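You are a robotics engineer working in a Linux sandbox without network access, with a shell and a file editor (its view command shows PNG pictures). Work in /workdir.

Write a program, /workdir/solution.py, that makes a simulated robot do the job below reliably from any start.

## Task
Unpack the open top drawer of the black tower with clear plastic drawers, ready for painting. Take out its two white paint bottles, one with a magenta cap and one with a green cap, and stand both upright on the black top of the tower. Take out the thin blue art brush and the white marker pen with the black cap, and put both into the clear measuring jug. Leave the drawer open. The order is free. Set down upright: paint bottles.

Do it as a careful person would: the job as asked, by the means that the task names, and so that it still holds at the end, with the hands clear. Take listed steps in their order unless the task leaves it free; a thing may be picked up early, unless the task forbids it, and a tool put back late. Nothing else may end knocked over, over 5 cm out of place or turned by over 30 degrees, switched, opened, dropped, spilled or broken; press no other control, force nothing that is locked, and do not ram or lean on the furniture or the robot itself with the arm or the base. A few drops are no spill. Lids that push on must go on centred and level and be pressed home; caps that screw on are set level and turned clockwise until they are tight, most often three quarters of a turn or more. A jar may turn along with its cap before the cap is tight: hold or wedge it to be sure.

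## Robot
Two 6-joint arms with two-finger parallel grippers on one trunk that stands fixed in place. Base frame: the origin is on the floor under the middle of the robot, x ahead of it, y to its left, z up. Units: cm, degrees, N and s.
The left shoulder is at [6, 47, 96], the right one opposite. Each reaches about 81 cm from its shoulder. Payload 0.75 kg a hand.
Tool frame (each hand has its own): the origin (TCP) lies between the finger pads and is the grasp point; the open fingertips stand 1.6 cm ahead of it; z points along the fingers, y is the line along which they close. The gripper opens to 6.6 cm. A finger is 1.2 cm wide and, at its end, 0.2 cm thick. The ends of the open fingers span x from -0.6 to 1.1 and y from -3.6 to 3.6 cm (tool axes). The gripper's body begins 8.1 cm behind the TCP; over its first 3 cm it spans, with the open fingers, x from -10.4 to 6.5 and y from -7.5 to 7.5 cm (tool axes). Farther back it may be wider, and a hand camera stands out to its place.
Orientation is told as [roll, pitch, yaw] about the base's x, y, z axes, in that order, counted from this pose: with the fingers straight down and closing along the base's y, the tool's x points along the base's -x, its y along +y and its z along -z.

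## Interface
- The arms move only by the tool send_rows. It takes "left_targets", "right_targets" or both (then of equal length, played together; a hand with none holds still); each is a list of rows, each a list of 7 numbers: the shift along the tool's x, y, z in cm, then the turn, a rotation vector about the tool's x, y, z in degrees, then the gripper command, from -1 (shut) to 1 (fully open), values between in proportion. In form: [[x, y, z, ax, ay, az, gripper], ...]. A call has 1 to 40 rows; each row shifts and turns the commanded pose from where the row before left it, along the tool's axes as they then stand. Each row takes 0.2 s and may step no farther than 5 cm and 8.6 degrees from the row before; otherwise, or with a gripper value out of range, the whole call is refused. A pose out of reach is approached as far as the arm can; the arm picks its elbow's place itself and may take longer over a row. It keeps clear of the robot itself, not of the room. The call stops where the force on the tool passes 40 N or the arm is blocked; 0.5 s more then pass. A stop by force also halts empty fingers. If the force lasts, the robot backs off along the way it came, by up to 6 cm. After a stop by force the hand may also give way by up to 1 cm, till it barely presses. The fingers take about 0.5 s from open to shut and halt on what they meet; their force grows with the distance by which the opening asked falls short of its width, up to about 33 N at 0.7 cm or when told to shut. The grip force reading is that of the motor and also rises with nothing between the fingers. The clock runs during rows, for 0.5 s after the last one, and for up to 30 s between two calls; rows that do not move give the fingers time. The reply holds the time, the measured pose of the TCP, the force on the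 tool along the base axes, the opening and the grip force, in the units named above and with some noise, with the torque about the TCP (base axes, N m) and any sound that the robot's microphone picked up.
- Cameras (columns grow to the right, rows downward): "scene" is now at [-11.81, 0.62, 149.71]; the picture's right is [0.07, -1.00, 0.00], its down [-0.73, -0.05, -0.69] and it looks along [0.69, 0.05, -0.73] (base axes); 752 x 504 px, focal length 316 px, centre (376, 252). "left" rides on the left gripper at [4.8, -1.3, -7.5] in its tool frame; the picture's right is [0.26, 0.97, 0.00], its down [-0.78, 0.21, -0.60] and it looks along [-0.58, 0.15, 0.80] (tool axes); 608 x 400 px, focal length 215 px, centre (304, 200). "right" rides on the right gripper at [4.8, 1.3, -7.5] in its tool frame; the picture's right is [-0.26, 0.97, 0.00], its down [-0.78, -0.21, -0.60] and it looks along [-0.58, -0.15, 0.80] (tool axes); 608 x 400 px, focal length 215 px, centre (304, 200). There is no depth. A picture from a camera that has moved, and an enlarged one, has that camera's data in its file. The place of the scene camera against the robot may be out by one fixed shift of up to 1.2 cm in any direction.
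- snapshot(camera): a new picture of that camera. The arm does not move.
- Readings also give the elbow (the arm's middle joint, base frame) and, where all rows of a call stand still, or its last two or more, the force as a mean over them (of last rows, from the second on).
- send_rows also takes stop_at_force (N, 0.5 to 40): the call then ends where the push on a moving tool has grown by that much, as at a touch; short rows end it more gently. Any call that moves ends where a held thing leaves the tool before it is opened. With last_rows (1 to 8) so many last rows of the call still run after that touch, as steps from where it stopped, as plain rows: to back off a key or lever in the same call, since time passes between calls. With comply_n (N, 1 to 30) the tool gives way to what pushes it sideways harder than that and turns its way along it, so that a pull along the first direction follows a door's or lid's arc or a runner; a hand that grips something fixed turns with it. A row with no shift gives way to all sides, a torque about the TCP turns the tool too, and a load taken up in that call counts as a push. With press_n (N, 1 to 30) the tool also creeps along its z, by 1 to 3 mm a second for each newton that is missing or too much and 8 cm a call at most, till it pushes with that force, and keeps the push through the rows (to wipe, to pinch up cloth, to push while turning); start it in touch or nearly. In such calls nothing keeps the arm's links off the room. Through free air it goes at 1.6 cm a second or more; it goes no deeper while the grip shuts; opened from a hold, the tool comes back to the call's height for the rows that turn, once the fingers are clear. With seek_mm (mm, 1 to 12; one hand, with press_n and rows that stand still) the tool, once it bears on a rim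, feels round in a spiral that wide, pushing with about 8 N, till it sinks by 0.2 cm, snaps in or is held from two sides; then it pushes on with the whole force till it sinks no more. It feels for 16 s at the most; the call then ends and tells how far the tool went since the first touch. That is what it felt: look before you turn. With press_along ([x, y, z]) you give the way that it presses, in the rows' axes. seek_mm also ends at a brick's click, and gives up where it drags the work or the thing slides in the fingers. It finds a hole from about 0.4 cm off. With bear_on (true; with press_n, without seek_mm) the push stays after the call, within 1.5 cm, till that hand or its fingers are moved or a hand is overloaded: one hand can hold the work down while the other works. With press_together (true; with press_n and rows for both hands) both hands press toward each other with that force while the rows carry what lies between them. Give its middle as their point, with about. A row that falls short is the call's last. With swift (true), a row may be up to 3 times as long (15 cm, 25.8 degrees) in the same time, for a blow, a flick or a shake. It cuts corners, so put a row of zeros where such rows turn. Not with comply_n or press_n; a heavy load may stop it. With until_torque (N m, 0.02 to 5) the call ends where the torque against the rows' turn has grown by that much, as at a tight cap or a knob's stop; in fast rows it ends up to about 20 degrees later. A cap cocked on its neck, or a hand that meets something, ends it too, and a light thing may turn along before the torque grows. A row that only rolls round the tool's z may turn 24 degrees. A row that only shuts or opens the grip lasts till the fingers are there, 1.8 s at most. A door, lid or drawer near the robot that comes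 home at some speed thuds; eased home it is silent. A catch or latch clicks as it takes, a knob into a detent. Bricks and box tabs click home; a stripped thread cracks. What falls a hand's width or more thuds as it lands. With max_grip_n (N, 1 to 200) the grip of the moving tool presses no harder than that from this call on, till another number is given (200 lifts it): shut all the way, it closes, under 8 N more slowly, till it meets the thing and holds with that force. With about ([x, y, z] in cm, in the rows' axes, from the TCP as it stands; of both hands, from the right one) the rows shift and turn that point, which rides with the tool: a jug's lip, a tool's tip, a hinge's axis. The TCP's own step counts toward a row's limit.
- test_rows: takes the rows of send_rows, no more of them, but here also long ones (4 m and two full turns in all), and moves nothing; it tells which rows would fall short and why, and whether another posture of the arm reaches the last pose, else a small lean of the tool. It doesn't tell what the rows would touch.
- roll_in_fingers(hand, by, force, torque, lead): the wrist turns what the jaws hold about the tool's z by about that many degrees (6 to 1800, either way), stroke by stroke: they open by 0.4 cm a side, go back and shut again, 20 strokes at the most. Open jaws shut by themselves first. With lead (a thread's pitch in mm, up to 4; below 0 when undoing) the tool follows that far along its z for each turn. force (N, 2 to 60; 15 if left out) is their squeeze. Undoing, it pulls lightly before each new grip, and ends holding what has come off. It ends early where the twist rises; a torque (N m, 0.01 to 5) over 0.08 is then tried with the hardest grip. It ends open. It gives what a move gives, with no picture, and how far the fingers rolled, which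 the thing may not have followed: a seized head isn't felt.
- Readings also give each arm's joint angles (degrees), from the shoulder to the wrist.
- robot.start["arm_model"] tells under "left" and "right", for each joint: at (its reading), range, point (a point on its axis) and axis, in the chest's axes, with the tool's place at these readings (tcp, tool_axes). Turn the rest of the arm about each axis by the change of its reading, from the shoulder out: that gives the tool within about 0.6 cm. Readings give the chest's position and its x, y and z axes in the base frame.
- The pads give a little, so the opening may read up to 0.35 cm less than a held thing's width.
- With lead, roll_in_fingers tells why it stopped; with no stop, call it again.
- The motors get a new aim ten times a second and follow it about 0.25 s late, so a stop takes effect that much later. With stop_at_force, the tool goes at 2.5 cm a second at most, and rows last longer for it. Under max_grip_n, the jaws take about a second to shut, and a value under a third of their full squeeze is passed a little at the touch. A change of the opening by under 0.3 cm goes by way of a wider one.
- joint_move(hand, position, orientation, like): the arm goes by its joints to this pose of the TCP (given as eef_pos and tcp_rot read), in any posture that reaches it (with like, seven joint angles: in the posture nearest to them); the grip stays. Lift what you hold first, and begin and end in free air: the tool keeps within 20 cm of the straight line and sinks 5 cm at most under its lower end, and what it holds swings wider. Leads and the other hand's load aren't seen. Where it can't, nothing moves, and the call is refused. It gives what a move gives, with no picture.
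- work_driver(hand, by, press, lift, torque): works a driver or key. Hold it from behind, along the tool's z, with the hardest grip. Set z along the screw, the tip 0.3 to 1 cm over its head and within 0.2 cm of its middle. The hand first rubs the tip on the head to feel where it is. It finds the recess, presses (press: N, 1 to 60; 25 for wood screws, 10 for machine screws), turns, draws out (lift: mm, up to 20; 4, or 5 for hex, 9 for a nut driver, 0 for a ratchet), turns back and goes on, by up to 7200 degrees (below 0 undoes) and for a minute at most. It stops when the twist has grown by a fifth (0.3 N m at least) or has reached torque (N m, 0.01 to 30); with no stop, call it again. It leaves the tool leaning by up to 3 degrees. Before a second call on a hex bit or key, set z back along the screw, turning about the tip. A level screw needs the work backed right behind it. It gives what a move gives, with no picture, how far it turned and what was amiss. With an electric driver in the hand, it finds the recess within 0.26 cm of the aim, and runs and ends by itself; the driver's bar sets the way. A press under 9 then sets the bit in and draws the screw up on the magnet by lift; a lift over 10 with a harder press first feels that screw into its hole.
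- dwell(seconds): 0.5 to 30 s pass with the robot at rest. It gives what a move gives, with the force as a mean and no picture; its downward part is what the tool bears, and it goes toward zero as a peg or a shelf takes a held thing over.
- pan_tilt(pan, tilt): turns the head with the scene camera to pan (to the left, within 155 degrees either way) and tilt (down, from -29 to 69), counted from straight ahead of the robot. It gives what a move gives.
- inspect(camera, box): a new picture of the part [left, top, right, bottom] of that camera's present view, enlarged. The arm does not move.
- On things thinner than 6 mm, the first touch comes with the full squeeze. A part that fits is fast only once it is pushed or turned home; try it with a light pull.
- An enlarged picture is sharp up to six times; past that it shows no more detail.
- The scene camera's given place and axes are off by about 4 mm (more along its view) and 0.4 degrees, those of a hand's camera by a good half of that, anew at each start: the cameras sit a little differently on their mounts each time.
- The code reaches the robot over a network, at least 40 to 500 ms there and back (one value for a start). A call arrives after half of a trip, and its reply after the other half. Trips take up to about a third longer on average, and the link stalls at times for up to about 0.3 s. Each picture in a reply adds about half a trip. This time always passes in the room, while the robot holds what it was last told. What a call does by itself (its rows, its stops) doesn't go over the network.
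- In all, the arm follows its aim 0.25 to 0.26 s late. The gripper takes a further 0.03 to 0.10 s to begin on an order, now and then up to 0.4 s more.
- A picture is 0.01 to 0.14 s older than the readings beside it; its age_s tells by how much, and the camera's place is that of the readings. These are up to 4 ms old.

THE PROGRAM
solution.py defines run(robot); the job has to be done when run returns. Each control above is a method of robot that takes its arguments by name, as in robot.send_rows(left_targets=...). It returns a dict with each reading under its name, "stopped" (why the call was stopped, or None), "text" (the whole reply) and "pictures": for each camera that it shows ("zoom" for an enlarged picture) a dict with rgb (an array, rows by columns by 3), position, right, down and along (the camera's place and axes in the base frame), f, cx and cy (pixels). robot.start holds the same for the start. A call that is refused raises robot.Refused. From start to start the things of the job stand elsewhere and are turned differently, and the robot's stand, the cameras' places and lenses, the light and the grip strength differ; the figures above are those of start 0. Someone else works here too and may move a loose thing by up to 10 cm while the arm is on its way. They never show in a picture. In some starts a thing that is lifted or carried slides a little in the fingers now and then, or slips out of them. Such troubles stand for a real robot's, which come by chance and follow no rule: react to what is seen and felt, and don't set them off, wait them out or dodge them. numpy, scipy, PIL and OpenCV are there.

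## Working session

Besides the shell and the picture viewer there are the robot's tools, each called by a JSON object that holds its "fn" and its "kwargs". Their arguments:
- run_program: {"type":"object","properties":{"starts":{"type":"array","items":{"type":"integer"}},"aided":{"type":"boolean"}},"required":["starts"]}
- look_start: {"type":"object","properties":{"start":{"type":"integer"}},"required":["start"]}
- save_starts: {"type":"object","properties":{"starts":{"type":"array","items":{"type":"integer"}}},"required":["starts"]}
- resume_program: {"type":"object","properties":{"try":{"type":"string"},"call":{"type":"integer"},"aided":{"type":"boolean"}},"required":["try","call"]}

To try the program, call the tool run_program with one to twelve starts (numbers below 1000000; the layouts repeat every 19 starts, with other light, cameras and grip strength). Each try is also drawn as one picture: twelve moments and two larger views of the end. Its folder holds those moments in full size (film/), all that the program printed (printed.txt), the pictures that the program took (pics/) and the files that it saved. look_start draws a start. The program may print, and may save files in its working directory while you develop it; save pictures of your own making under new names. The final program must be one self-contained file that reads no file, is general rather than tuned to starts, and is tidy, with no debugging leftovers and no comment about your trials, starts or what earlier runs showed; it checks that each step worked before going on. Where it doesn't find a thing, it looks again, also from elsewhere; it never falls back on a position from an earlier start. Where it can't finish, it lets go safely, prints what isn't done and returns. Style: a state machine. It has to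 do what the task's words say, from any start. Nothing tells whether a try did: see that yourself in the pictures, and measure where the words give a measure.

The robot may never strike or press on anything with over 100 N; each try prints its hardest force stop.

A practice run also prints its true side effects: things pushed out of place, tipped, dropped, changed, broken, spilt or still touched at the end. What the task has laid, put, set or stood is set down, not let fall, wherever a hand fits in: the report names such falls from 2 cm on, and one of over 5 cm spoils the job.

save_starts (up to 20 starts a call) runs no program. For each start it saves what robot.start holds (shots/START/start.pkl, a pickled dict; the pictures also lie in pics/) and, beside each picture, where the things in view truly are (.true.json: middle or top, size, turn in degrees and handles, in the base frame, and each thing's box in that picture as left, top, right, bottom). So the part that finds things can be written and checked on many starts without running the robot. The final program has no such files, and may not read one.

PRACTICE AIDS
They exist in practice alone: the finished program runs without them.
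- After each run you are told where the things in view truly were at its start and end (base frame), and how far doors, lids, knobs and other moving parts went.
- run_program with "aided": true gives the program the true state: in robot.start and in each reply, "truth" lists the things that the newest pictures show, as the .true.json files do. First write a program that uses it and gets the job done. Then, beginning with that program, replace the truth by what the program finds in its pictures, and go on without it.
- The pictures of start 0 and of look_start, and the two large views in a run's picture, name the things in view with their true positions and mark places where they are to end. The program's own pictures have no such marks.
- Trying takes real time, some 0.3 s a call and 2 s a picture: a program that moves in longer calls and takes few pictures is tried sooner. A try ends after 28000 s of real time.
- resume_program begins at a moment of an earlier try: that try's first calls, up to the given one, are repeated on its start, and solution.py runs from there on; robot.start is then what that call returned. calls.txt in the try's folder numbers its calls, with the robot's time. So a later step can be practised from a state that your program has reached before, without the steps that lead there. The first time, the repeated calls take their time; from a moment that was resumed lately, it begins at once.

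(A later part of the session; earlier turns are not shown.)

```bash
cd /workdir; cat src/a_base.py src/b_plan.py
```

```text
"""Unpack the open top drawer of the tower: bottles onto its top, marker and brush into the jug.

Lengths are in cm and angles in degrees. Places are given in the tower's frame: its origin is on
the floor under the middle of the top, x points the way the drawer opens, and z points up.
"""
from copy import copy
from dataclasses import dataclass, replace

import cv2
import numpy as np
from scipy.sparse import csr_matrix
from scipy.sparse.csgraph import dijkstra
from scipy.spatial import cKDTree
from scipy.spatial.transform import Rotation

X, Y, Z = 0, 1, 2
UP = np.array([0.0, 0.0, 1.0])
RNG = np.random.default_rng(0)

# ---------------------------------------------------------------- shapes of the things

TOP_Z, TOP_UNDER, TOP_HALF = 88.0, 86.9, 19.5
FLOOR_Z, RIM_Z, DRAWER_HALF, DRAWER_LENGTH, OPEN_FRONT = 66.5, 86.6, 18.0, 37.4, 47.2
JUG_FOOT, JUG_RIM, JUG_HEIGHT, JUG_FLOOR, JUG_HANDLE = 5.0, 5.95, 14.5, 0.6, 9.5
CUP_FOOT, CUP_RIM, CUP_HEIGHT = 3.0, 4.05, 7.2


@dataclass(frozen=True)
class Kind:
    """A round thing; s runs along its axis from the foot, or from the plain end."""
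    name: str
    bottle: bool
    length: float
    rest: float         # height of the axis when it lies
    hull: tuple         # capsules (s0, s1, radius) that enclose it
    grip: tuple         # places to hold it, counted from the end that goes down
    angles: range       # between its axis and the fingers
    swing: float        # how far the closing fingers may turn it where it lies

    def width(self, s):
        return np.where(self.bottle & (s > 12.5), 3.1, 2 * self.rest)


BOTTLE_HULL = ((1.6, 9.9, 2.75), (12.5, 14.1, 1.85))
MAGENTA = Kind("magenta paint bottle", True, 15.2, 2.6, BOTTLE_HULL, (14.3,), range(15, 96, 8), 0)
GREEN = replace(MAGENTA, name="green paint bottle")
MARKER = Kind("marker pen", False, 12.9, 0.95, ((0.6, 12.3, 1.0),), (11.4,), range(37, 80, 6), 0)
BRUSH = Kind("art brush", False, 22.5, 0.45, ((0.3, 22.2, 0.45),), (13.0, 15.5), range(46, 95, 8), 45)
KINDS = (MAGENTA, GREEN, MARKER, BRUSH)


@dataclass
class Thing:
    kind: Kind
    foot: np.ndarray
    axis: np.ndarray

    def at(self, s):
        return self.foot + np.multiply.outer(s, self.axis)

    def middle(self):
        return self.at(self.kind.length / 2)

    def moved(self, pose):
        return Thing(self.kind, apply(pose, self.foot), pose[:3, :3] @ self.axis)

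    def upright(self):
        return self.axis[2] > 0.7

    def ground(self):
        return self.foot[2] - (0 if self.upright() else self.kind.rest)

    def away_from(self, other):
        ends = [0, self.kind.length]
        return norm(self.at(ends) - other.at(ends)).max()


# ---------------------------------------------------------------- poses (4 x 4, singly or stacked)

def norm(v):
    return np.linalg.norm(v, axis=-1)


def unit(v):
    return v / np.maximum(norm(v), 1e-9)[..., None]


def ramp(x, full):
    return np.clip(x / full, 0, 1)


def vec(*parts):
    return np.stack(np.broadcast_arrays(*parts), -1).astype(float)


def polar(length, degrees, z=0.0):
    return vec(length * np.cos(np.radians(degrees)), length * np.sin(np.radians(degrees)), z)


def shift(v):
    v = np.asarray(v, float)
    pose = np.tile(np.eye(4), v.shape[:-1] + (1, 1))
    pose[..., :3, 3] = v
    return pose


def turn(axis, degrees):
    a = np.radians(degrees)
    pose = np.tile(np.eye(4), np.shape(a) + (1, 1))
    i, j = (axis + 1) % 3, (axis + 2) % 3
    pose[..., i, i] = pose[..., j, j] = np.cos(a)
    pose[..., j, i], pose[..., i, j] = np.sin(a), -np.sin(a)
    return pose


def twist(x):
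    """The pose of a shift x[:3] and a rotation vector x[3:]."""
    x = np.array(x, float)
    pose = shift(x[..., :3])
    pose[..., :3, :3] = Rotation.from_rotvec(x[..., 3:], degrees=True).as_matrix()
    return pose


def untwist(pose):
    return np.concatenate([pose[..., :3, 3], Rotation.from_matrix(pose[..., :3, :3]).as_rotvec(degrees=True)], -1)


def frame(origin, z, y):
    """The pose at origin with this z axis, and its y axis as near to y as can be."""
    x = unit(np.cross(y, z))
    pose = shift(origin + 0 * x)
    pose[..., :3, 0], pose[..., :3, 1], pose[..., :3, 2] = x, np.cross(z, x), z
    return pose


def apply(pose, points):
    if np.ndim(points) == 1:
        return pose[..., :3, :3] @ points + pose[..., :3, 3]
    return points @ np.swapaxes(pose[..., :3, :3], -1, -2) + pose[..., None, :3, 3]


def inv(pose):
    back = pose.copy()
    back[..., :3, :3] = np.swapaxes(pose[..., :3, :3], -1, -2)
    back[..., :3, 3] = -(back[..., :3, :3] @ pose[..., :3, 3:])[..., 0]
    return back


# ---------------------------------------------------------------- the arm

JOINT_LOW = np.array([-170, -100, 28, -168, 12, -168])
JOINT_HIGH = np.array([170, 66, 172, 168, 120, 168])
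UPPER_ARM, FOREARM, HAND_LENGTH, OPENING = np.array([5.955, 0, 30]), 30.0, 20.0, 6.6


class Arm:
    """Kinematics of one arm, in the tower's frame, with the errors that the hand camera has shown.

    errors: shift and turn of the tower, offsets of the joints, shift and turn of the tool.
    """
    SPREAD = np.repeat([0.8, 0.4, 0.5, 1.5, 0.3, 2.0], 3)

    def __init__(self, hand, base):
        self.hand, self.base = hand, base
        self.shoulder = shift([6, 47 if hand == "left" else -47, 96])
        self.signs = np.array([-1, 1, 1, -1, 1, -1]) if hand == "left" else np.ones(6)
        self.errors, self.doubt = np.zeros(18), np.diag(self.SPREAD ** 2)

    def joints(self, reading):
        return np.array(reading[self.hand + "_joint angles"])[[0, 1, 3, 4, 5, 6]] * self.signs

    def chain(self, q):
        """Elbow and tool in the robot's base frame, as the motors would read them."""
        q = np.moveaxis(q, -1, 0)
        elbow = self.shoulder @ turn(Z, q[0]) @ turn(Y, q[1]) @ shift(UPPER_ARM) @ turn(Y, q[2] - 90)
        wrist = elbow @ shift([FOREARM, 0, 0]) @ turn(X, q[3]) @ turn(Y, q[4]) @ turn(X, q[5])
        return elbow, wrist @ (turn(Y, 90) @ shift([0, 0, HAND_LENGTH]))

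    def placed(self, errors):
        return shift(TOP_Z * UP) @ twist(errors[:6]) @ shift(-TOP_Z * UP) @ self.base

    def links(self, q, errors=None):
        """Elbow and tool where they truly are."""
        errors = self.errors if errors is None else errors
        elbow, tool = self.chain(q + errors[6:12])
        base = self.placed(errors)
        return base @ elbow, base @ tool @ twist(errors[12:])

    def tool(self, q):
        return self.links(q)[1]

    def solve(self, tool):
        """Joint readings that bring the tool there, elbow up; NaN where there are none."""
        end = inv(self.placed(self.errors) @ self.shoulder) @ tool @ inv(twist(self.errors[12:]))
        wrist = end[..., :3, 3] - HAND_LENGTH * end[..., :3, 2]
        far, upper = np.clip(norm(wrist), 1, 60.5), norm(UPPER_ARM)
        waist = np.degrees(np.arctan2(wrist[..., 1], wrist[..., 0]))
        rise = np.arctan2(wrist[..., 2], norm(wrist[..., :2]))
        lift = np.degrees(rise + np.arccos((upper ** 2 + far ** 2 - FOREARM ** 2) / (2 * upper * far)))
        dip = np.degrees(np.arccos((FOREARM ** 2 + far ** 2 - upper ** 2) / (2 * FOREARM * far)) - rise)
        shoulder = np.degrees(np.arctan2(UPPER_ARM[2], UPPER_ARM[0])) - lift
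        m = turn(Y, -dip) @ turn(Z, -waist) @ end @ turn(Y, -90)
        q = vec(waist, shoulder, dip - shoulder + 90, np.degrees(np.arctan2(m[..., 1, 0], -m[..., 2, 0])),
                np.degrees(np.arccos(np.clip(m[..., 0, 0], -1, 1))),
                np.degrees(np.arctan2(m[..., 0, 1], m[..., 0, 2]))) - self.errors[6:12]
        ok = (q > JOINT_LOW).all(-1) & (q < JOINT_HIGH).all(-1)
        return np.where(ok[..., None], q, np.nan)


# Balls (x, y, z, radius) that fill the hand, in the tool's frame; a finger's y counts from its pad.
FINGER = np.array([[0.2, 0.15, 1.3, 0.35]] + [[0.15 + side * x, r, z, r] for side in (-1, 1) for x, z, r in
                  ((0.5, 0, 0.5), (0.8, -1.7, 0.85), (1.1, -3.5, 1.2), (1.4, -5.3, 1.3))])
PALM = np.array([[x, y, -8.5, 1.6] for x in (-0.5, 0.9) for y in (-6.2, -3.3, 0, 3.3, 6.2)]
                + [[4.9, 0, -8.6, 2.3]] + [[x, 0, -11.6, 2.8] for x in (-4, -6.8, -9.2)]
                + [[0, 0, z, 3.5] for z in (-11.5, -14.5, -17.5, -20)])
FOREARM_BALLS = np.array([[x, 0, 0, r] for x, r in ((27, 3.8), (24, 3.8), (21, 3.8), (17, 3), (13, 3), (8, 3.5))])


def moved_balls(pose, balls):
    centres = apply(pose, balls[..., :3])
    return np.concatenate([centres, np.broadcast_to(balls[..., 3:], centres.shape[:-1] + (1,))], -1)


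def finger_balls(gap):
    balls = np.tile(FINGER, np.shape(gap) + (2, 1))
    balls[..., 1] = (balls[..., 1] + np.asarray(gap)[..., None] / 2) * np.repeat([-1, 1], len(FINGER))
    return balls


def thing_balls(kind, foot, axis):
    s, r = np.array([(s, r) for a, b, r in kind.hull for s in np.linspace(a, b, int((b - a) / 1.6) + 2)]).T
    centres = foot[..., None, :] + s[:, None] * axis[..., None, :]
    return np.concatenate([centres, np.broadcast_to(r[:, None], centres.shape[:-1] + (1,))], -1)


# ---------------------------------------------------------------- what is in the way

def box_distance(points, low, high):
    low, high = np.array(low, np.float32), np.array(high, np.float32)
    d = [np.maximum(low[i] - points[..., i], points[..., i] - high[i]) for i in range(len(low))]
    return np.sqrt(sum(np.maximum(x, 0) ** 2 for x in d)) + np.minimum(np.maximum.reduce(d), 0)


def line_distance(points, a, b):
    a, d = np.asarray(a, np.float32), np.subtract(b, a, dtype=np.float32)
    p = [points[..., i] - a[i] for i in range(len(a))]
    t = np.clip(sum(x * y for x, y in zip(p, d)) / (d @ d), 0, 1)
    return np.sqrt(sum((x - t * y) ** 2 for x, y in zip(p, d)))


class World:
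    """The tower, the robot's own stand, the cups, the jug and the things as they were last seen."""

    def __init__(self, arm, front):
        self.arm, self.front = arm, front
        self.things, self.cups, self.jug, self.handles = {}, [], None, ()

    def in_drawer(self, points):
        return box_distance(points, (self.front - DRAWER_LENGTH, -DRAWER_HALF), (self.front, DRAWER_HALF))

    def on_top(self, points):
        return box_distance(points, (-TOP_HALF, -TOP_HALF), (TOP_HALF, TOP_HALF))

    def distance(self, points, without=None):
        points = points.astype(np.float32)
        height = points[..., 2]
        d = [height - FLOOR_Z,
             np.hypot(self.in_drawer(points), np.maximum(height - RIM_Z, 0)) - 0.2,
             box_distance(points, (-TOP_HALF, -TOP_HALF, TOP_UNDER), (TOP_HALF, TOP_HALF, TOP_Z)),
             box_distance(points, (self.front, -9, 80), (self.front + 3, 9, RIM_Z)),
             box_distance(points, (-99, -99, 0), (24, -32, 199)), points[..., 0] + TOP_HALF,
             box_distance(apply(inv(self.arm.base).astype(np.float32), points), (-40, -61, 0), (19, 61, 84))]

        def section(foot):
            return vec(np.hypot(points[..., 0] - foot[0], points[..., 1] - foot[1]), height - TOP_Z)

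        d += [box_distance(section(cup), (-9, 0), (CUP_RIM, CUP_HEIGHT)) - 1 for cup in self.cups]
        if self.jug is not None:
            d.append(line_distance(section(self.jug), (JUG_FOOT, 0), (JUG_RIM, JUG_HEIGHT)) - 0.2)
            for way in self.handles:
                bar = self.jug + polar(JUG_HANDLE - 0.3, way, 12.5)
                d.append(line_distance(points, bar, bar - 9 * UP) - 1.2)
                d.append(line_distance(points, bar, self.jug + polar(JUG_RIM + 1, way, 12.5)) - 1.1)
                d.append(line_distance(points, self.jug + polar(-5.6, way, 13), self.jug + polar(-6.6, way, 14)) - 0.6)
        for thing in self.things.values():
            if thing.kind is not without:
                harmless = not thing.kind.bottle and abs(thing.axis[2]) < 0.1
                d.append(self.thing_distance(points, thing) + (0.7 if harmless else 0))
        return np.minimum.reduce(d)

    def hulls(self, without, vessels):
        """Balls round the other bottles, which hide what lies behind them, and round the jug and the cups."""
        hulls = [thing_balls(t.kind, t.foot, t.axis) for t in self.things.values() if t.kind.bottle and t.kind is not without]
        sizes = [(cup, CUP_FOOT, CUP_RIM, CUP_HEIGHT) for cup in self.cups] + [(self.jug, JUG_FOOT, JUG_RIM, JUG_HEIGHT)]
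        ways = np.arange(0, 360, 30)
        return hulls + [np.c_[foot + np.vstack([polar(low, ways), polar(high, ways, height)]), np.full(24, 0.3)]
                        for foot, low, high, height in sizes if vessels and foot is not None]

    @staticmethod
    def thing_distance(points, thing):
        return np.minimum.reduce([line_distance(points, thing.at(a), thing.at(b)) - r for a, b, r in thing.kind.hull])

    def clearance(self, q, gap, load=None, without=None, ground=None):
        """How far forearm, palm, fingers and load are from all else; fingers and load may touch the ground."""
        elbow, tool = self.arm.links(q)
        parts = [(elbow, FOREARM_BALLS, False), (tool, PALM, False), (tool, finger_balls(gap), True)]
        if load is not None:
            parts.append((tool, load, True))
        centres, radii = [], []
        for pose, balls, may_touch in parts:
            points = apply(pose, balls[..., :3])
            if may_touch and ground is not None:
                points[..., 2] = np.maximum(points[..., 2], ground + balls[..., 3] + 3)
            centres.append(points)
            radii.append(np.broadcast_to(balls[..., 3], points.shape[:-1]))
        room = self.distance(np.concatenate(centres, -2), without) - np.concatenate(radii, -1)
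        each = np.minimum.reduceat(room, np.cumsum([0] + [r.shape[-1] for r in radii[:-1]]), -1)
        return -0.7 * np.logaddexp.reduce(-each / 0.7, -1)


def risk(clearance):
    return 12 * np.exp(-np.maximum(clearance, -3) / 0.7)


def strain(q):
    """The cost of a nearly straight elbow, where the joints' friction reads as a large force."""
    return 3 * np.exp((44 - q[..., 2]) / 9)


# ---------------------------------------------------------------- ways through the free space

JOINT_LEVER = np.array([0.9, 0.8, 0.6, 0.22, 0.35, 0.2])      # cm of motion for a degree


def between(a, b, step=1.0):
    return np.linspace(a, b, int(norm((b - a) * JOINT_LEVER) / step) + 2)


def even(path, count):
    way = np.r_[0, np.cumsum(norm(np.diff(path, axis=0) * JOINT_LEVER) + 1e-6)]
    return np.stack([np.interp(np.linspace(0, way[-1], count), way, joint) for joint in path.T], 1)


def plan_path(world, start, goal, gap, held=None, size=900):
    """Joint readings from start to goal that keep clear of everything, or None."""
    arm = world.arm
    load = None if held is None else thing_balls(held.kind, held.foot, held.axis)

    def clearance(q):
        return world.clearance(q, gap, load, held and held.kind)

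    def toll(q):
        cost = 1 + 4 * risk(clearance(q)) + strain(q) + 3 * np.maximum(14 - q[..., 4], 0)
        if held is not None:
            tool = arm.tool(q)
            middle = apply(tool, held.middle())
< truncated lines 357-359 >
...if held.kind.bottle:
                cost += 25 * (1 - tool[..., 2, :3] @ held.axis)
        return cost

    def cost(paths):
        tolls = toll(paths)
        return (norm(np.diff(paths, axis=-2) * JOINT_LEVER) * (tolls[..., 1:] + tolls[..., :-1]) / 2).sum(-1)

    n = 5 * size
    base = start + np.clip(RNG.uniform(-0.6, 1.6, (n, 1)), 0, 1) * (goal - start)
    noise = (RNG.normal(size=(n, 6)) * [6, 6, 8, 16, 16, 16] + [2, 0, 16, 0, 0, 0]) * RNG.uniform(0.05, 1.2, (n, 1))
    nodes = arm.solve(shift(noise[:, :3]) @ arm.tool(base) @ twist(noise * [0, 0, 0, 1, 1, 1]))
    nodes = nodes[np.isfinite(nodes[:, 0])]
    nodes = np.vstack([start, goal, nodes[clearance(nodes) > 0.5][:size]])
    tolls = np.minimum(toll(nodes), 25)
    length, j = cKDTree(nodes * JOINT_LEVER).query(nodes * JOINT_LEVER, min(len(nodes), 22))
    pairs = {tuple(sorted(p)) for p in zip(np.repeat(np.arange(len(nodes)), j.shape[1] - 1), j[:, 1:].ravel())}
    i, j = np.array(sorted(pairs | {(0, 1)})).T
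    weight = norm((nodes[i] - nodes[j]) * JOINT_LEVER) * (tolls[i] + tolls[j]) / 2 + 1e-3
    index, tested = {pair: k for k, pair in enumerate(zip(i, j))}, np.zeros(len(i), bool)
    for _ in range(400):
        before = dijkstra(csr_matrix((weight, (i, j)), (len(nodes),) * 2), False, 1, True)[1]
        route = [0]
        while route[-1] != 1:
            route.append(before[route[-1]])
        edges = [k for k in (index[tuple(sorted(p))] for p in zip(route, route[1:])) if not tested[k]]
        if not edges:
            break
        edges = np.array(edges)
        count = int(norm((nodes[i[edges]] - nodes[j[edges]]) * JOINT_LEVER).max() / 1.5) + 3
        weight[edges] = cost(np.linspace(nodes[i[edges]], nodes[j[edges]], count, axis=1)) + 1e-3
        tested[edges] = True

    count = int(np.clip(norm(np.diff(nodes[route], axis=0) * JOINT_LEVER).sum() / 1.8, 6, 70))
    path, t = even(nodes[route], count), np.linspace(0, 1, count)
    for _ in range(45):
        middle, width = RNG.uniform(0, 1), RNG.uniform(0.12, 0.5)
        first, last = np.searchsorted(t, [max(middle - width, 0), min(middle + width, 1)])
        piece = path[first:last + 1]
        if len(piece) > 2:
            bump = np.sin(np.linspace(0, np.pi, len(piece)))[:, None]
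            straight = np.linspace(piece[0], piece[-1], len(piece))
            options = piece + bump * RNG.normal(size=(16, 1, 6)) / JOINT_LEVER * RNG.uniform(0.1, 1.2, (16, 1, 1))
            options[:3] = piece + np.reshape([0, 0.25, 0.7], (3, 1, 1)) * (straight - piece)
            options[3:, 1:-1] = np.clip(options[3:, 1:-1], JOINT_LOW, JOINT_HIGH)
            path[first:last + 1] = options[cost(options).argmin()]
            path = even(path, count)
    least = min(0.5, clearance(np.array([start, goal])).min() - 0.3)
    return path if clearance(even(path, 3 * count)).min() > least else None


# ---------------------------------------------------------------- where to take hold and to let go

def backed(tool, distance):
    """The tool drawn back, partly along its own axis and partly upward."""
    return shift(np.asarray(distance)[..., None] * unit(0.5 * UP - tool[..., :3, 2])) @ tool


def rate(world, tools, gap, load=None, without=None, ground=None):
    """The risk of each row of poses (infinite where one is out of reach)."""
    q = world.arm.solve(tools)
    ok = np.isfinite(q).all((1, 2)) & (np.abs(np.diff(q, axis=1)).max((1, 2), initial=0) < 50)
    cost = np.full(len(tools), np.inf)
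    if ok.any():
        gap = np.broadcast_to(gap, len(tools))[ok, None]
        load = load if load is None or load.ndim == 2 else load[ok, None]
        slack = np.minimum(q[ok] - JOINT_LOW, JOINT_HIGH - q[ok]).min((1, 2))
        room = world.clearance(q[ok], gap, load, without, ground).min(1)
        cost[ok] = risk(room) + strain(q[ok]).mean(1) + 1.5 * np.exp(-slack / 4)
    return cost


def effort(world, tools, start):
    return 0.012 * np.nan_to_num(norm((world.arm.solve(tools) - start) * JOINT_LEVER))


def evolve(cost_of, low, high, size, rounds=7):
    """For each row of limits, the cheapest parameters that random trials find, and their cost."""
    low, high = (x[:, None].astype(float) for x in np.broadcast_arrays(np.atleast_2d(low), high))
    trials = RNG.uniform(low, high, (len(low), size, low.shape[2]))
    points, costs, rows = trials[:, :0], np.zeros((len(low), 0)), np.arange(len(low))[:, None]
    for k in range(rounds):
        points = np.hstack([points, trials])
        costs = np.hstack([costs, cost_of(trials.reshape(-1, low.shape[2])).reshape(len(low), -1)])
        best = np.argsort(costs, 1)[:, :max(2, size // 25 >> k)]
        points, costs = points[rows, best], costs[rows, best]
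        trials = points[:, RNG.integers(best.shape[1], size=size // 4)]
        trials = np.clip(trials + RNG.normal(size=trials.shape) * (high - low) * 0.13 * 0.72 ** k, low, high)
    return points[:, 0], costs[:, 0]


class Choice:
    """Grasps of a thing and places to let go of it, as functions of rows of parameters.

    A grasp: side of the camera, place along the thing, angle to its axis, end that goes down,
    turn about its axis, room between the fingers, swing of a lying stick as the fingers close.
    A put: two for the place, heading of the hand, two for the lean, height over the floor of the jug.
    """
    BACK = np.array([0, 3.0, 6.5])
    FREE = (0, -1, 1.2, -1), (1, 1, 3.4, 1)
    PUT_LOW, PUT_HIGH = np.array([-1, -1, -70, -1, -1, 0]), np.array([1, 1, 70, 1, 1, 3])

    def __init__(self, world, kind, spots):
        self.world, self.kind, self.spots = world, kind, spots

    def squared(self, thing, p):
        """Foot and axis of the thing, and the place that is held, once the fingers have closed on it."""
        kind = self.kind
        s = np.where((p[:, 3] > 0.5) & (not kind.bottle), kind.length - p[:, 1], p[:, 1])
        axis = turn(Z, kind.swing * p[:, 6])[:, :3, :3] @ thing.axis
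        return thing.at(s) - s[:, None] * axis, axis, thing.at(s)

    def grasps(self, thing, p):
        kind, upright = self.kind, thing.upright()
        other_end, (_, axis, centre) = (p[:, 3] > 0.5) & (not kind.bottle), self.squared(thing, p)
        along = np.where(other_end[:, None], -axis, axis)
        spin, swing = p[:, 4] * (180 if upright else 28), kind.swing * p[:, 6]
        tool = frame(centre, -along, (0, 1, 0) if upright else np.cross(along, UP)) @ turn(Z, spin)
        tool = tool @ turn(Y, p[:, 2]) @ turn(Z, 180 * p[:, 0])
        gap = np.minimum(kind.width(p[:, 1]) + p[:, 5] + np.abs(swing) / 30, OPENING)
        cost = 2.5 * np.exp(-(p[:, 5] - 1) / 0.6) + (swing / 20) ** 2
        if not upright:
            tips = apply(tool, np.array([[x, 0, 1.6] for x in (-0.2, 0.5)]))[..., 2].min(1)
            sunk = np.maximum(thing.ground() + 0.1 - tips, 0) / np.maximum(-tool[:, 2, 2], 0.3)
            tool = tool @ shift(vec(0, 0, -sunk))
            cost += np.where(tool[:, 2, 2] > -0.55, np.inf, 0)
            cost += (spin / 8) ** 2 + 2.5 * other_end if kind is BRUSH else (spin / 14) ** 2
        return tool, gap, cost

    def held(self, thing, p):
        """Foot and axis of the thing in the tool's frame."""
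        back, (foot, axis, _) = inv(self.grasps(thing, p)[0]), self.squared(thing, p)
        return apply(back, foot[:, None])[:, 0], (back[:, :3, :3] @ axis[..., None])[..., 0]

    def crowding(self, balls):
        """The risk that these balls come down on another thing."""
        return sum(risk((self.world.thing_distance(balls[..., :3], other) - balls[..., 3]).min(-1))
                   for other in self.world.things.values() if other.kind is not self.kind)

    def grasp_cost(self, thing, p, motion=np.eye(4)):
        """With motion, for the thing as it will lie in the drawer after that."""
        world, (tool, gap, cost) = self.world, self.grasps(thing, p)
        cost += risk((world.thing_distance(apply(tool, PALM[:, :3]), thing) - PALM[:, 3]).min(1))
        tool, ground = motion @ tool, thing.ground() if motion.ndim == 2 else FLOOR_Z
        if not thing.upright():
            swung = moved_balls(motion, thing_balls(self.kind, *self.squared(thing, p)[:2]))
            walls = 30 * ramp(world.in_drawer(swung[..., :3]).max(1) + 1, 3)
            cost += np.abs(self.kind.swing * p[:, 6]) / 45 * (walls + self.crowding(swung))
            cost += 0.5 * self.crowding(moved_balls(tool, finger_balls(gap)))
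        poses = np.concatenate([shift(3 * UP) @ tool[:, None], backed(tool[:, None], self.BACK)], 1)
        return cost + rate(world, poses, gap, None, self.kind, ground)

    def puts(self, foot, axis, p):
        """The thing's foot and axis are given in the tool's frame."""
        world, kind = self.world, self.kind
        if kind.bottle:
            place, along = vec(16 * p[:, 0], 16 * p[:, 1], TOP_Z), UP
            cost = self.spots(place)
        else:
            other_end = (norm(foot) < kind.length / 2)[..., None]
            foot, axis = np.where(other_end, foot + kind.length * axis, foot), np.where(other_end, -axis, axis)
            place = world.jug + vec(3.3 * p[:, 0], 3.3 * p[:, 1], JUG_FLOOR + 0.4 + p[:, 5])
            along = unit(vec(0.6 * p[:, 3], 0.6 * p[:, 4], 1))
            topples = 1 - np.exp(-(norm(along[:, :2]) / 0.18) ** 2)       # a marker left standing is in the brush's way
            cost = 0.7 * p[:, 5] + 0.5 * p[:, 5] ** 2 + 5 * (1 - topples) * (kind is MARKER)
        outward = unit((place - apply(world.arm.base, world.arm.shoulder[:3, 3])) * [1, 1, 0])
        return frame(place, along, outward) @ turn(Z, p[:, 2]) @ inv(frame(foot, axis, UP)), cost

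    def put_cost(self, foot, axis, p):
        tool, cost = self.puts(foot, axis, p)
        load, gap = thing_balls(self.kind, foot, axis), self.kind.width(-(foot * axis).sum(-1))
        cost += rate(self.world, shift(vec(0, 0, [0, 3.5])) @ tool[:, None], gap, load, self.kind, TOP_Z)
        return cost + rate(self.world, backed(tool[:, None], self.BACK[::2]), gap + 1.6, None, self.kind, TOP_Z)

    def best_put(self, held, start):
        def cost_of(p):
            return self.put_cost(held.foot, held.axis, p) + effort(self.world, self.puts(held.foot, held.axis, p)[0], start)

        p, cost = evolve(cost_of, self.PUT_LOW, self.PUT_HIGH, 1600, 9)
        return p[0], cost[0]

    def ways(self, thing):
        """Limits of the parameters for each way to hold the thing; a lying bottle is held by its middle."""
        places = (6.0, 8.0) if self.kind.bottle and not thing.upright() else self.kind.grip
        ways = [(side, s, angle) for side in (0, 1) for s in places for angle in self.kind.angles]
        return [np.hstack([ways, np.tile(x, (len(ways), 1))]) for x in self.FREE]

    def later_costs(self, thing, p):
        """The cost of the best put that each of these grasps allows."""
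        foot, axis = self.held(thing, p)

        def put_cost(trials):
            each = len(trials) // len(p)
            return self.put_cost(np.repeat(foot, each, 0), np.repeat(axis, each, 0), trials)

        return evolve(put_cost, np.tile(self.PUT_LOW, (len(p), 1)), self.PUT_HIGH, 240)[1]

    def best_grasp(self, thing):
        """Parameters of the grasp that serves best for both taking and putting, and its cost."""
        p, cost = evolve(lambda p: self.grasp_cost(thing, p), *self.ways(thing), 160, 7)
        good = np.argsort(cost)[:14]
        p, cost = p[good], cost[good] + self.later_costs(thing, p[good])
        return p[cost.argmin()], cost.min()

    def best_detour(self, thing):
        """A first grasp, the motion that lays the thing where a good grasp can follow, and the whole cost."""
        limits = [[(side, s, angle, *x) for side in (0, 1)]
                  for s, angle, x in zip((2, self.kind.length - 2), (50, 90), self.FREE)]
        first, cost = evolve(lambda p: self.grasp_cost(thing, p), *limits, 1200)
        first, cost = first[[cost.argmin()]], cost.min()
        tool, gap, _ = (x[0] for x in self.grasps(thing, first))
        held = Thing(self.kind, *(x[0] for x in self.held(thing, first)))
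        thing, load = held.moved(tool), thing_balls(self.kind, held.foot, held.axis)
        low, high = self.ways(thing)
        later = self.later_costs(thing, (low + high) / 2)
        good = np.argsort(later)[:14]

        def motion(p):
            return shift(vec(p[:, 7], p[:, 8], FLOOR_Z + self.kind.rest)) @ turn(Z, p[:, 9]) @ shift(-thing.middle())

        def second_cost(p):
            laid = motion(p) @ tool
            return (self.grasp_cost(thing, p, motion(p)) + np.abs(p[:, 9]) / 90
                    + self.crowding(moved_balls(laid, load + [0, 0, 0, 1]))
                    + rate(self.world, laid[:, None], gap, load, self.kind, FLOOR_Z)
                    + rate(self.world, backed(laid[:, None], self.BACK), gap, None, self.kind, FLOOR_Z))

        low, high = (np.hstack([a[good], np.tile(b, (len(good), 1))]) for a, b in ((low, (20, -13, -150)), (high, (42, 13, 150))))
        p, rest = evolve(second_cost, low, high, 900)
        best = (rest + later[good]).argmin()
        return first[0], motion(p)[best], cost + rest[best] + later[good][best]


SIGHTS = np.array([(x, y, z) for xs, step, z in (((13, 21, 29, 37, 45), 8, FLOOR_Z), ((29, 37, 45), 16, FLOOR_Z + 15),
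                                                 ((-8, 0, 8, 16), 16, TOP_Z), ((8, 16), 16, TOP_Z + 14))
                   for x in xs for y in range(-16, 17, step)])


def best_outlook(world, lens, scene, start, used):
    """Joint readings from which both cameras see into the drawer and onto the top, unlike those already used."""
    arm, points = world.arm, SIGHTS
    middle = points.mean(0)

    def tools(p):
        return frame(p[:, :3], unit(middle - p[:, :3]), (0, 1, 0)) @ turn(Z, p[:, 3]) @ turn(X, -p[:, 4]) @ inv(lens.pose)

    def cost_of(p):
        eye, tool = p[:, None, :3], tools(p)
        seen = lens.sample(lens.open, lens.project(apply(inv(tool), points))) > 0
        passing = eye + (points - eye) * ((TOP_Z - eye[..., 2:]) / (points[:, 2:] - eye[..., 2:]))
        seen &= (points[:, 2] >= TOP_Z) | (world.on_top(passing) > 0)
        q = np.nan_to_num(arm.solve(tool))
        balls = np.hstack([apply(arm.links(q)[0], FOREARM_BALLS[:, :3]), apply(tool, PALM[::2, :3])]) - scene.eye
        covered = (unit(balls) @ unit(points - scene.eye).T > np.cos(6 / norm(balls))[..., None]).any(1)
        cost = 30 * (1 - seen.mean(1)) + 30 * covered.mean(1) + 0.06 * norm(p[:, :3] - middle)
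        cost += rate(world, tool[:, None], OPENING) + effort(world, tool, start) + 0.3 * np.maximum(105 - tool[:, 2, 3], 0)
        for other in used:
            apart, rolled = norm((tool - arm.tool(other))[:, :3, 3]), q[:, 5] - other[5]
            cost += 8 * np.exp(-(apart / 13) ** 2) + 8 * np.exp(-(rolled / 70) ** 2)
        return cost

    p = evolve(cost_of, (15, -25, 100, -180, 10), (65, 40, 140, 180, 30), 3000)[0]
    return arm.solve(tools(p)[0])
```

```bash
cd /workdir; cat src/e_hand.py src/f_job.py
```

```text
# ---------------------------------------------------------------- moving the hand

STIFFNESS = 17.0        # of the arm, in N for a cm up or down


class Setback(Exception):
    """A step did not work; the job looks again and goes on from there."""


class Hand:
    """Drives one arm. Friction makes a joint trail its command, so the command leads by as much."""
    LEAD_UP, LEAD_DOWN = np.array([0.1, 0.4, 0.4, 0.1, 0.05, 0]), np.array([-0.1, -1.6, -0.2, -0.1, -0.3, 0])

    def __init__(self, robot, arm):
        self.robot, self.arm, self.reading = robot, arm, robot.start
        self.lead, self.grip = np.zeros(6), 1.0

    @property
    def q(self):
        return self.arm.joints(self.reading)

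    @property
    def tool(self):
        return self.arm.tool(self.q)

    @property
    def gap(self):
        return self.reading[self.arm.hand + "_grip_width"]

    def send(self, steps, **options):
        rows = [[*map(float, step), self.grip] for step in steps]
        for first in range(0, len(rows), 40):
            self.reading = self.robot.send_rows(**{self.arm.hand + "_targets": rows[first:first + 40]}, **options)
            if self.reading["stopped"] or "out of reach" in self.reading["text"]:
                self.lead = np.zeros(6)
                raise Setback(self.reading["stopped"] or "out of reach")

    def open(self, gap):
        self.grip = float(np.clip(2 * gap / OPENING - 1, -1, 1))
        self.send(np.zeros((2, 6)))

    def follow(self, path):
        """One row for each set of joint readings after the first, or more where a step is too long."""
        aims = [self.q + self.lead]
        for before, q in zip(path, path[1:]):
            lead = np.where(q > before + 0.06, self.LEAD_UP, np.where(q < before - 0.06, self.LEAD_DOWN, self.lead))
            jump = untwist(inv(self.arm.chain(aims[-1])[1]) @ self.arm.chain(q + lead)[1])
            aims += list(np.linspace(aims[-1], q + lead, int(max(norm(jump[:3]) / 4, norm(jump[3:]) / 7)) + 2)[1:])
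            self.lead = lead
        poses = self.arm.chain(np.array(aims))[1]
        self.send(np.vstack([untwist(inv(poses[:-1]) @ poses[1:]), np.zeros((1, 6))]))

    def slide(self, tool, close=0.2, step=0.8):
        """Go there by a short straight way, and again until the readings agree."""
        goal = self.arm.solve(tool)
        if not np.isfinite(goal).all():
            raise Setback("out of reach")
        for _ in range(3):
            self.follow(between(self.q, goal, step))
            if norm(self.tool[:3, 3] - tool[:3, 3]) < close:
                break

    def touch_down(self, most):
        """Creep straight down till the hand touches, then ease off. True if it touches within that distance.

        A finger that still bore on the drawer's floor would drag the drawer along as it moves.
        """
        start = self.tool[2, 3]
        self.slide(shift(-0.3 * UP) @ self.tool, np.inf)
        for _ in range(12):
            height = self.tool[2, 3]
            self.send(np.zeros((6, 6)), press_n=2.5, press_along=[float(x) for x in -self.tool[2, :3]])
            touches = height - self.tool[2, 3] < 0.1
            if touches or start - self.tool[2, 3] > most:
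                break
        ease = np.clip(self.reading[self.arm.hand + "_force"][2] / STIFFNESS, 0.4, 0.85)
        self.send([[*(ease * self.tool[2, :3]), 0, 0, 0], np.zeros(6)])
        self.lead = np.zeros(6)
        return touches

# ---------------------------------------------------------------- the job

JUG_SEEN, HELD_SEEN, SEEN, SURE, TRIES = 0.42, 0.44, 0.48, 0.62, 7


class Job:
    """The state machine: each state is a method that returns the next one."""

    def __init__(self, robot):
        self.robot, self.world = robot, None
        self.lifted, self.put_away, self.done, self.tries = set(), set(), set(), dict.fromkeys(KINDS, 0)
        self.misses, self.outlooks = 0, []
        self.kind = self.held = None

    def run(self):
        state = self.locate
        for _ in range(400):
            try:
                state = state()
            except (Setback, self.robot.Refused) as trouble:
                print(f"{state.__name__}: {trouble}")
                state = self.recover if self.world else None
            if state is None:
                break
        left = [kind.name for kind in KINDS if kind not in self.done]
        print("Not done: " + ", ".join(left) if left else "All four things are in their places.")

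    # ---- looking

    def zoom(self, camera, whole, points):
        """A picture of the part of the camera's view that holds these points."""
        size, pixels = np.array(whole.rgb.shape[1::-1]), whole.project(points)
        low, high = np.clip(pixels.min(0) - 8, 0, size), np.clip(pixels.max(0) + 8, 0, size)
        part = size * np.clip(((high - low) / size).max(), 0.2, 1)
        low = np.clip((low + high - part) / 2, 0, size - part)
        return self.robot.inspect(camera=camera, box=[int(x) for x in (*low, *(low + part))])["pictures"]["zoom"]

    def scene_view(self, low=FLOOR_Z):
        front = self.world.front if low < TOP_Z else 30
        corners = [(x, y, z) for x, z in ((-20, TOP_Z), (0, 112), (22, 112), (front, RIM_Z), (front, low)) for y in (-20, 20)]
        picture = self.zoom("scene", self.scene, np.array(corners, float))
        view = View(picture, self.scene.pose)
        view.hide_arm(*self.arm.links(self.hand.q), self.hand.gap)
        return view

    def hand_view(self, points=None):
        """A picture of the hand camera, enlarged round these points; it also corrects the arm's errors."""
        arm, q = self.arm, self.hand.q
        if points is None:
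            picture = self.robot.snapshot(camera=arm.hand)["pictures"][arm.hand]
        else:
            picture = self.zoom(arm.hand, self.lens, apply(inv(self.hand.tool), points))
        return self.calibrated(picture, q)

    def calibrated(self, picture, q):
        arm = self.arm
        mount = inv(arm.chain(q)[1]) @ camera_pose(picture)
        view = View(picture, arm.tool(q) @ mount)
        view.hide_fingers(arm.tool(q), self.hand.gap)
        arm.doubt = arm.doubt + np.diag(np.repeat([0, 0, 0.1, 0.3, 0.05, 0.3], 3) ** 2)
        calibrate(arm, view, q, mount, self.world.front)
        return view

    def see_jug(self, views):
        score, foot, handles = find_jug([view.without(self.world.hulls(None, False)) for view in views])
        if score > JUG_SEEN:
            moved = self.world.jug is None or norm(foot - self.world.jug) > 1.5
            self.world.jug = foot
            if moved or self.held is None:
                self.world.handles = handles
        return score > JUG_SEEN

    def see(self, kind, views):
        """Where the thing is, or None, and whether that is where it belongs."""
        world, outline = self.world, OUTLINES[kind]
        on_top = [view.without(world.hulls(kind, True)) for view in views]
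        views = [view.without(world.hulls(kind, False)) for view in views]
        doubt = SURE - SEEN if kind in self.put_away else 0
        places = [(-doubt, False, find_lying(kind, views, FLOOR_Z, world.in_drawer))]
        if kind.bottle:
            places.append((0.15 - doubt, False, find_upright(outline, views, FLOOR_Z, world.in_drawer)))
        if kind in self.lifted:
            places.append((SEEN - SURE, False, find_lying(kind, on_top, TOP_Z, world.on_top)))
            if kind.bottle:
                places.append((0.15, True, find_upright(outline, views, TOP_Z, world.on_top)))
            elif world.jug is not None:
                places.append((doubt, True, find_in_jug(kind, views, world.jug)))
        bonus, home, (score, foot, axis) = max(places, key=lambda place: place[0] + place[2][0])
        return (Thing(kind, foot, axis), home) if score + min(bonus, 0) > SEEN else (None, False)

    def spots(self, places):
        """The cost of standing a bottle there: near the edge, near other things, or in the way to the jug."""
        cells = np.round((places[..., :2] + 19) * 2).astype(int)
        cost = 2 * np.exp((np.abs(places[..., :2]).max(-1) - 15) / 1.2) + risk(self.bare[cells[..., 0], cells[..., 1]] - 2.6)
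        shoulder = apply(self.arm.base, self.arm.shoulder[:3, 3])
        return cost + 3 * np.exp(-(line_distance(places[..., :2], self.world.jug[:2], shoulder[:2]) / 7) ** 2)

    # ---- moving

    def way_to(self, goal):
        if np.isfinite(goal).all():
            for size in (900, 2500):
                path = plan_path(self.world, self.hand.q, goal, self.hand.gap, self.held, size)
                if path is not None:
                    return even(path, 200)
        raise Setback("no clear way")

    def travel(self, path):
        """Follow the path, the slower the nearer it comes to anything."""
        held = self.held
        room = self.world.clearance(path, self.hand.gap, held and thing_balls(held.kind, held.foot, held.axis), held and held.kind)
        rows = np.r_[0, np.cumsum(norm(np.diff(path, axis=0) * JOINT_LEVER) / np.clip(0.55 * room[1:], 0.8, 2.2 if held else 3))]
        self.hand.follow(path[np.searchsorted(rows, np.linspace(0, rows[-1], int(rows[-1]) + 2)).clip(max=len(path) - 1)])
        self.feel_load()

    def go_to_outlook(self):
        self.outlooks.append(best_outlook(self.world, self.lens, self.scene, self.hand.q, self.outlooks))
        self.travel(self.way_to(self.outlooks[-1]))

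    def feel_load(self):
        if self.held and not self.holds():
            raise Setback(f"the {self.kind.name} has left the fingers")

    def holds(self):
        width = self.kind.width(self.grasp[1])
        return 0.6 * width - 0.3 < self.hand.gap < width + 0.7

    def loosen(self):
        """Open the fingers a little if anything is between them."""
        if self.hand.gap > 0.2:
            self.hand.open(self.hand.gap + (2.6 if self.kind.bottle else 1.5))
            self.hand.send(np.zeros((2, 6)))

    def back_off(self):
        self.loosen()
        self.hand.slide(backed(self.hand.tool, Choice.BACK[-1]), 1.0)

    def let_go(self):
        self.world.things[self.kind], self.held = self.held.moved(self.hand.tool), None
        self.back_off()

    # ---- states

    def locate(self):
        """Find the tower, and take the arm that is nearer to its drawer."""
        picture, pans = self.robot.start["pictures"]["scene"], [0, -40, 40, -20, 20]
        score, base = find_tower(picture)
        while score < 15:
            if not pans:
                raise Setback("the tower is not in sight")
            self.robot.pan_tilt(pan=pans.pop(0), tilt=48)
            picture = self.robot.snapshot(camera="scene")["pictures"]["scene"]
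            score, base = find_tower(picture)
        self.scene = View(picture, base @ camera_pose(picture))
        close = View(self.zoom("scene", self.scene, tower_edges(self.scene.eye, OPEN_FRONT)[:12].reshape(-1, 3)), self.scene.pose)
        front = find_front(close, OPEN_FRONT)
        x = fit_edges(close, close.segments(), front, view_doubt(close, [0.8, 0.8, 0.6, 0.4, 0.4, 0.4]))[1]
        self.scene.pose = self.scene.pose @ twist(x)
        base = self.scene.pose @ inv(camera_pose(picture))
        self.arm = min((Arm(side, base) for side in ("left", "right")),
                       key=lambda arm: norm(apply(base @ arm.shoulder, np.zeros(3)) - [20, 0, TOP_Z]))
        self.hand, self.world = Hand(self.robot, self.arm), World(self.arm, front)
        close.pose = self.scene.pose
        if self.see_jug([close]):
            self.world.cups = find_cups([close], self.world.jug)
        picture = self.robot.start["pictures"][self.arm.hand]
        self.lens = View(picture, inv(self.arm.chain(self.hand.q)[1]) @ camera_pose(picture))
        self.lens.hide_fingers(np.eye(4), OPENING)
        return self.learn_arm

    def learn_arm(self):
        """Look at the tower from unlike postures, which shows the errors of the arm's readings."""
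        for _ in range(3):
            self.go_to_outlook()
            self.hand_view()
        self.outlooks = []
        return self.survey

    def survey(self):
        """Look at everything from above the drawer, and choose what comes next."""
        world = self.world
        self.go_to_outlook()
        if self.hand.gap < OPENING - 0.3:
            self.hand.open(OPENING)
        views = [self.hand_view(np.vstack([SIGHTS, SIGHTS[SIGHTS[:, 2] == TOP_Z] + 20 * UP])), self.scene_view()]
        world.front = find_front(views[1], world.front)
        missing = set() if self.see_jug(views) else {"jug"}
        if not self.lifted and not missing:
            world.cups = find_cups(views, world.jug)
        self.bare = bare_top(views)
        for kind in KINDS:
            thing, home = self.see(kind, views)
            if thing is None:
                missing.add(kind)
            else:
                world.things[kind] = thing
                (self.done.add if home else self.done.discard)(kind)
        waiting = [kind for kind in KINDS if kind not in self.done and self.tries[kind] < TRIES]
        ready = [kind for kind in waiting if kind not in missing and world.jug is not None]
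        if waiting and (waiting[0] in missing or "jug" in missing) and len(self.outlooks) < 4:
            return self.survey
        self.outlooks = []
        if not ready:
            return None
        self.kind = ready[0]
        return self.approach

    def approach(self):
        """Choose a grasp and go to just before it."""
        self.tries[self.kind] += 1
        self.choice, thing = Choice(self.world, self.kind, self.spots), self.world.things[self.kind]
        self.grasp, cost = self.choice.best_grasp(thing)
        self.detour = None
        if cost > 13 and not thing.upright():
            first, motion, whole = self.choice.best_detour(thing)
            if whole + 4 < cost:
                self.grasp, self.detour, cost = first, motion, whole
        if cost > 60:
            raise Setback("no grasp with room for the hand")
        tool, gap, _ = (x[0] for x in self.choice.grasps(thing, self.grasp[None]))
        self.hand.open(gap)
        self.travel(self.way_to(self.arm.solve(backed(tool, Choice.BACK[-1]))))
        return self.take_aim

    def take_aim(self):
        """Make sure that the thing is still there, and find it exactly."""
        thing, view = self.world.things[self.kind], self.hand_view()
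        score, foot, axis = find_near(thing, view)
        found = Thing(self.kind, foot, axis)
        if self.kind is BRUSH and thing.ground() < RIM_Z:
            other, foot, axis = find_lying(BRUSH, [view], FLOOR_Z, self.world.in_drawer)
            score = 0 if other > score + 0.1 and Thing(BRUSH, foot, axis).away_from(found) > 2.5 else score
        if score < SEEN - 0.05 or found.away_from(thing) > 2.5:
            raise Setback(f"the {self.kind.name} is not where it was")
        self.world.things[self.kind] = found
        before, now = (self.choice.grasp_cost(t, self.grasp[None])[0] for t in (thing, found))
        return self.take if now < 1.5 * before + 3 or self.tries[self.kind] > 3 else self.approach

    def take(self):
        hand, thing = self.hand, self.world.things[self.kind]
        tool, gap, _ = (x[0] for x in self.choice.grasps(thing, self.grasp[None]))
        hand.slide(backed(tool, 3.0), 0.4)
        if self.kind.bottle:
            hand.slide(tool, 0.25)
        else:
            hand.slide(shift((1.0 + gap / 2 * abs(tool[2, 1])) * UP) @ tool, 0.3)
            hand.touch_down(3.0)
            for play in (0.8, 0.15):        # where one finger is lower, it leaves the ground as they close
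                if (hand.gap - 2 * self.kind.rest - play) * abs(tool[2, 1]) > 0.4 * self.kind.rest:
                    hand.open(2 * self.kind.rest + play)
                    hand.touch_down(1.0)
        hand.open(0)
        if not self.holds():
            self.back_off()
            raise Setback(f"the fingers have missed the {self.kind.name}")
        foot, axis = (x[0] for x in self.choice.held(thing, self.grasp[None]))
        foot = foot - ((hand.tool - tool)[:3, 3] * [1, 1, self.kind.bottle]) @ tool[:3, :3]
        self.held = Thing(self.kind, foot * [1, 0, 1], unit(axis * [1, 0, 1]))
        self.taken_from = hand.tool @ frame(self.held.foot, self.held.axis, (0, 1, 0))
        self.lifted.add(self.kind)
        self.put_away.discard(self.kind)
        del self.world.things[self.kind]
        self.looks = 0
        hand.slide(shift(3 * UP) @ hand.tool, 0.8)
        self.feel_load()
        return self.carry if self.detour is None else self.lay_down

    def put_pose(self):
        return self.choice.puts(self.held.foot, self.held.axis, self.put[None])[0][0]

    def carry(self):
        """Bring the thing over its place, with halts for a look before the top and before the jug's mouth."""
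        self.put, cost = self.choice.best_put(self.held, self.hand.q)
        if cost > 45 or self.looks > 8:
            return self.lay_down
        path = self.way_to(self.arm.solve(shift(3.5 * UP) @ self.put_pose()))
        ends = apply(self.arm.tool(path), self.held.at(np.array([0, self.kind.length])))
        halts = [((ends[..., 2].min(1) > TOP_Z) & (self.world.on_top(ends).min(1) < 4)).argmax()]
        if not self.kind.bottle:
            halts.append((norm((ends - self.world.jug - JUG_HEIGHT * UP) * [1, 1, 2]).min(1) < 8).argmax())
        halts = [i for i in halts if norm(ends[i] - ends[0]).max() > 6]
        self.arrived, self.way_in = not halts, path[:min(halts, default=len(path)) + 1]
        self.travel(self.way_in)
        return self.check_load

    def check_load(self):
        """See how the thing sits in the fingers, and where the jug and the other bottle are now."""
        world, planned, before = self.world, self.put_pose(), self.held
        views = [self.hand_view(), self.scene_view(TOP_Z)]
        score, foot, axis = find_held(self.held, self.hand.tool, views)
        if score > HELD_SEEN:
            self.held = Thing(self.kind, foot, axis).moved(inv(self.hand.tool))
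        self.looks += 1
        upset = score <= HELD_SEEN or self.held.away_from(before) > 3
        if upset and self.arrived and not self.kind.bottle and self.looks < 6:
            return self.withdraw
        load = self.held.moved(self.hand.tool)
        views = [view.without([thing_balls(self.kind, load.foot, load.axis)]) for view in views]
        self.see_jug(views)
        for kind in self.done & {MAGENTA, GREEN}:
            score, foot, axis = find_upright(OUTLINES[kind], views, TOP_Z, world.on_top)
            if score > SURE:
                world.things[kind] = Thing(kind, foot, axis)
        change = untwist(inv(planned) @ self.put_pose())
        cost = self.choice.put_cost(self.held.foot, self.held.axis, self.put[None])[0]
        steady = norm(change[:3]) < 2.5 and norm(change[3:]) < 12 and cost < 15 + 4 * self.looks
        return self.set_down if self.arrived and steady else self.carry

    def withdraw(self):
        """The stick may have met something in the jug: take it out again by the way it went in."""
        self.arrived = False
        self.travel(self.way_in[::-1])
        return self.check_load

    def set_down(self):
        hand, tool = self.hand, self.put_pose()
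        hand.slide(shift(2.5 * UP) @ tool, 0.8)
        self.feel_load()
        if not self.kind.bottle:
            hand.slide(tool, 0.5, 0.5)
        elif not hand.touch_down(5.0):
            raise Setback("the bottle has not met the top")
        self.feel_load()
        self.put_away.add(self.kind)
        self.let_go()
        return self.survey

    def lay_down(self):
        """Set the thing down where it came from, or else where it can be taken with a better grasp."""
        place = self.taken_from if self.detour is None else self.detour @ self.taken_from
        tool = place @ inv(frame(self.held.foot, self.held.axis, (0, 1, 0)))
        self.travel(self.way_to(self.arm.solve(shift(3 * UP) @ tool)))
        self.hand.slide(shift(1.2 * UP) @ tool, 0.4)
        return self.release

    def release(self):
        hand = self.hand
        hand.touch_down(6.0)
        if not self.kind.bottle:        # room for the lower finger as it opens
            hand.slide(shift((0.2 + 0.8 * abs(hand.tool[2, 1])) * UP) @ hand.tool, np.inf)
        self.let_go()
        return self.survey

    def recover(self):
        """After a setback: go on with what is still held, or else look again."""
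        self.misses += 1
        if self.held is not None and self.holds():
            self.looks, self.detour = self.looks + 1, None
            return self.carry if self.looks < 14 else self.release if self.looks < 17 else None
        self.held = None
        if self.hand.grip == -1:
            self.loosen()
        return self.survey if self.misses < 30 else None


def run(robot):
    Job(robot).run()
```

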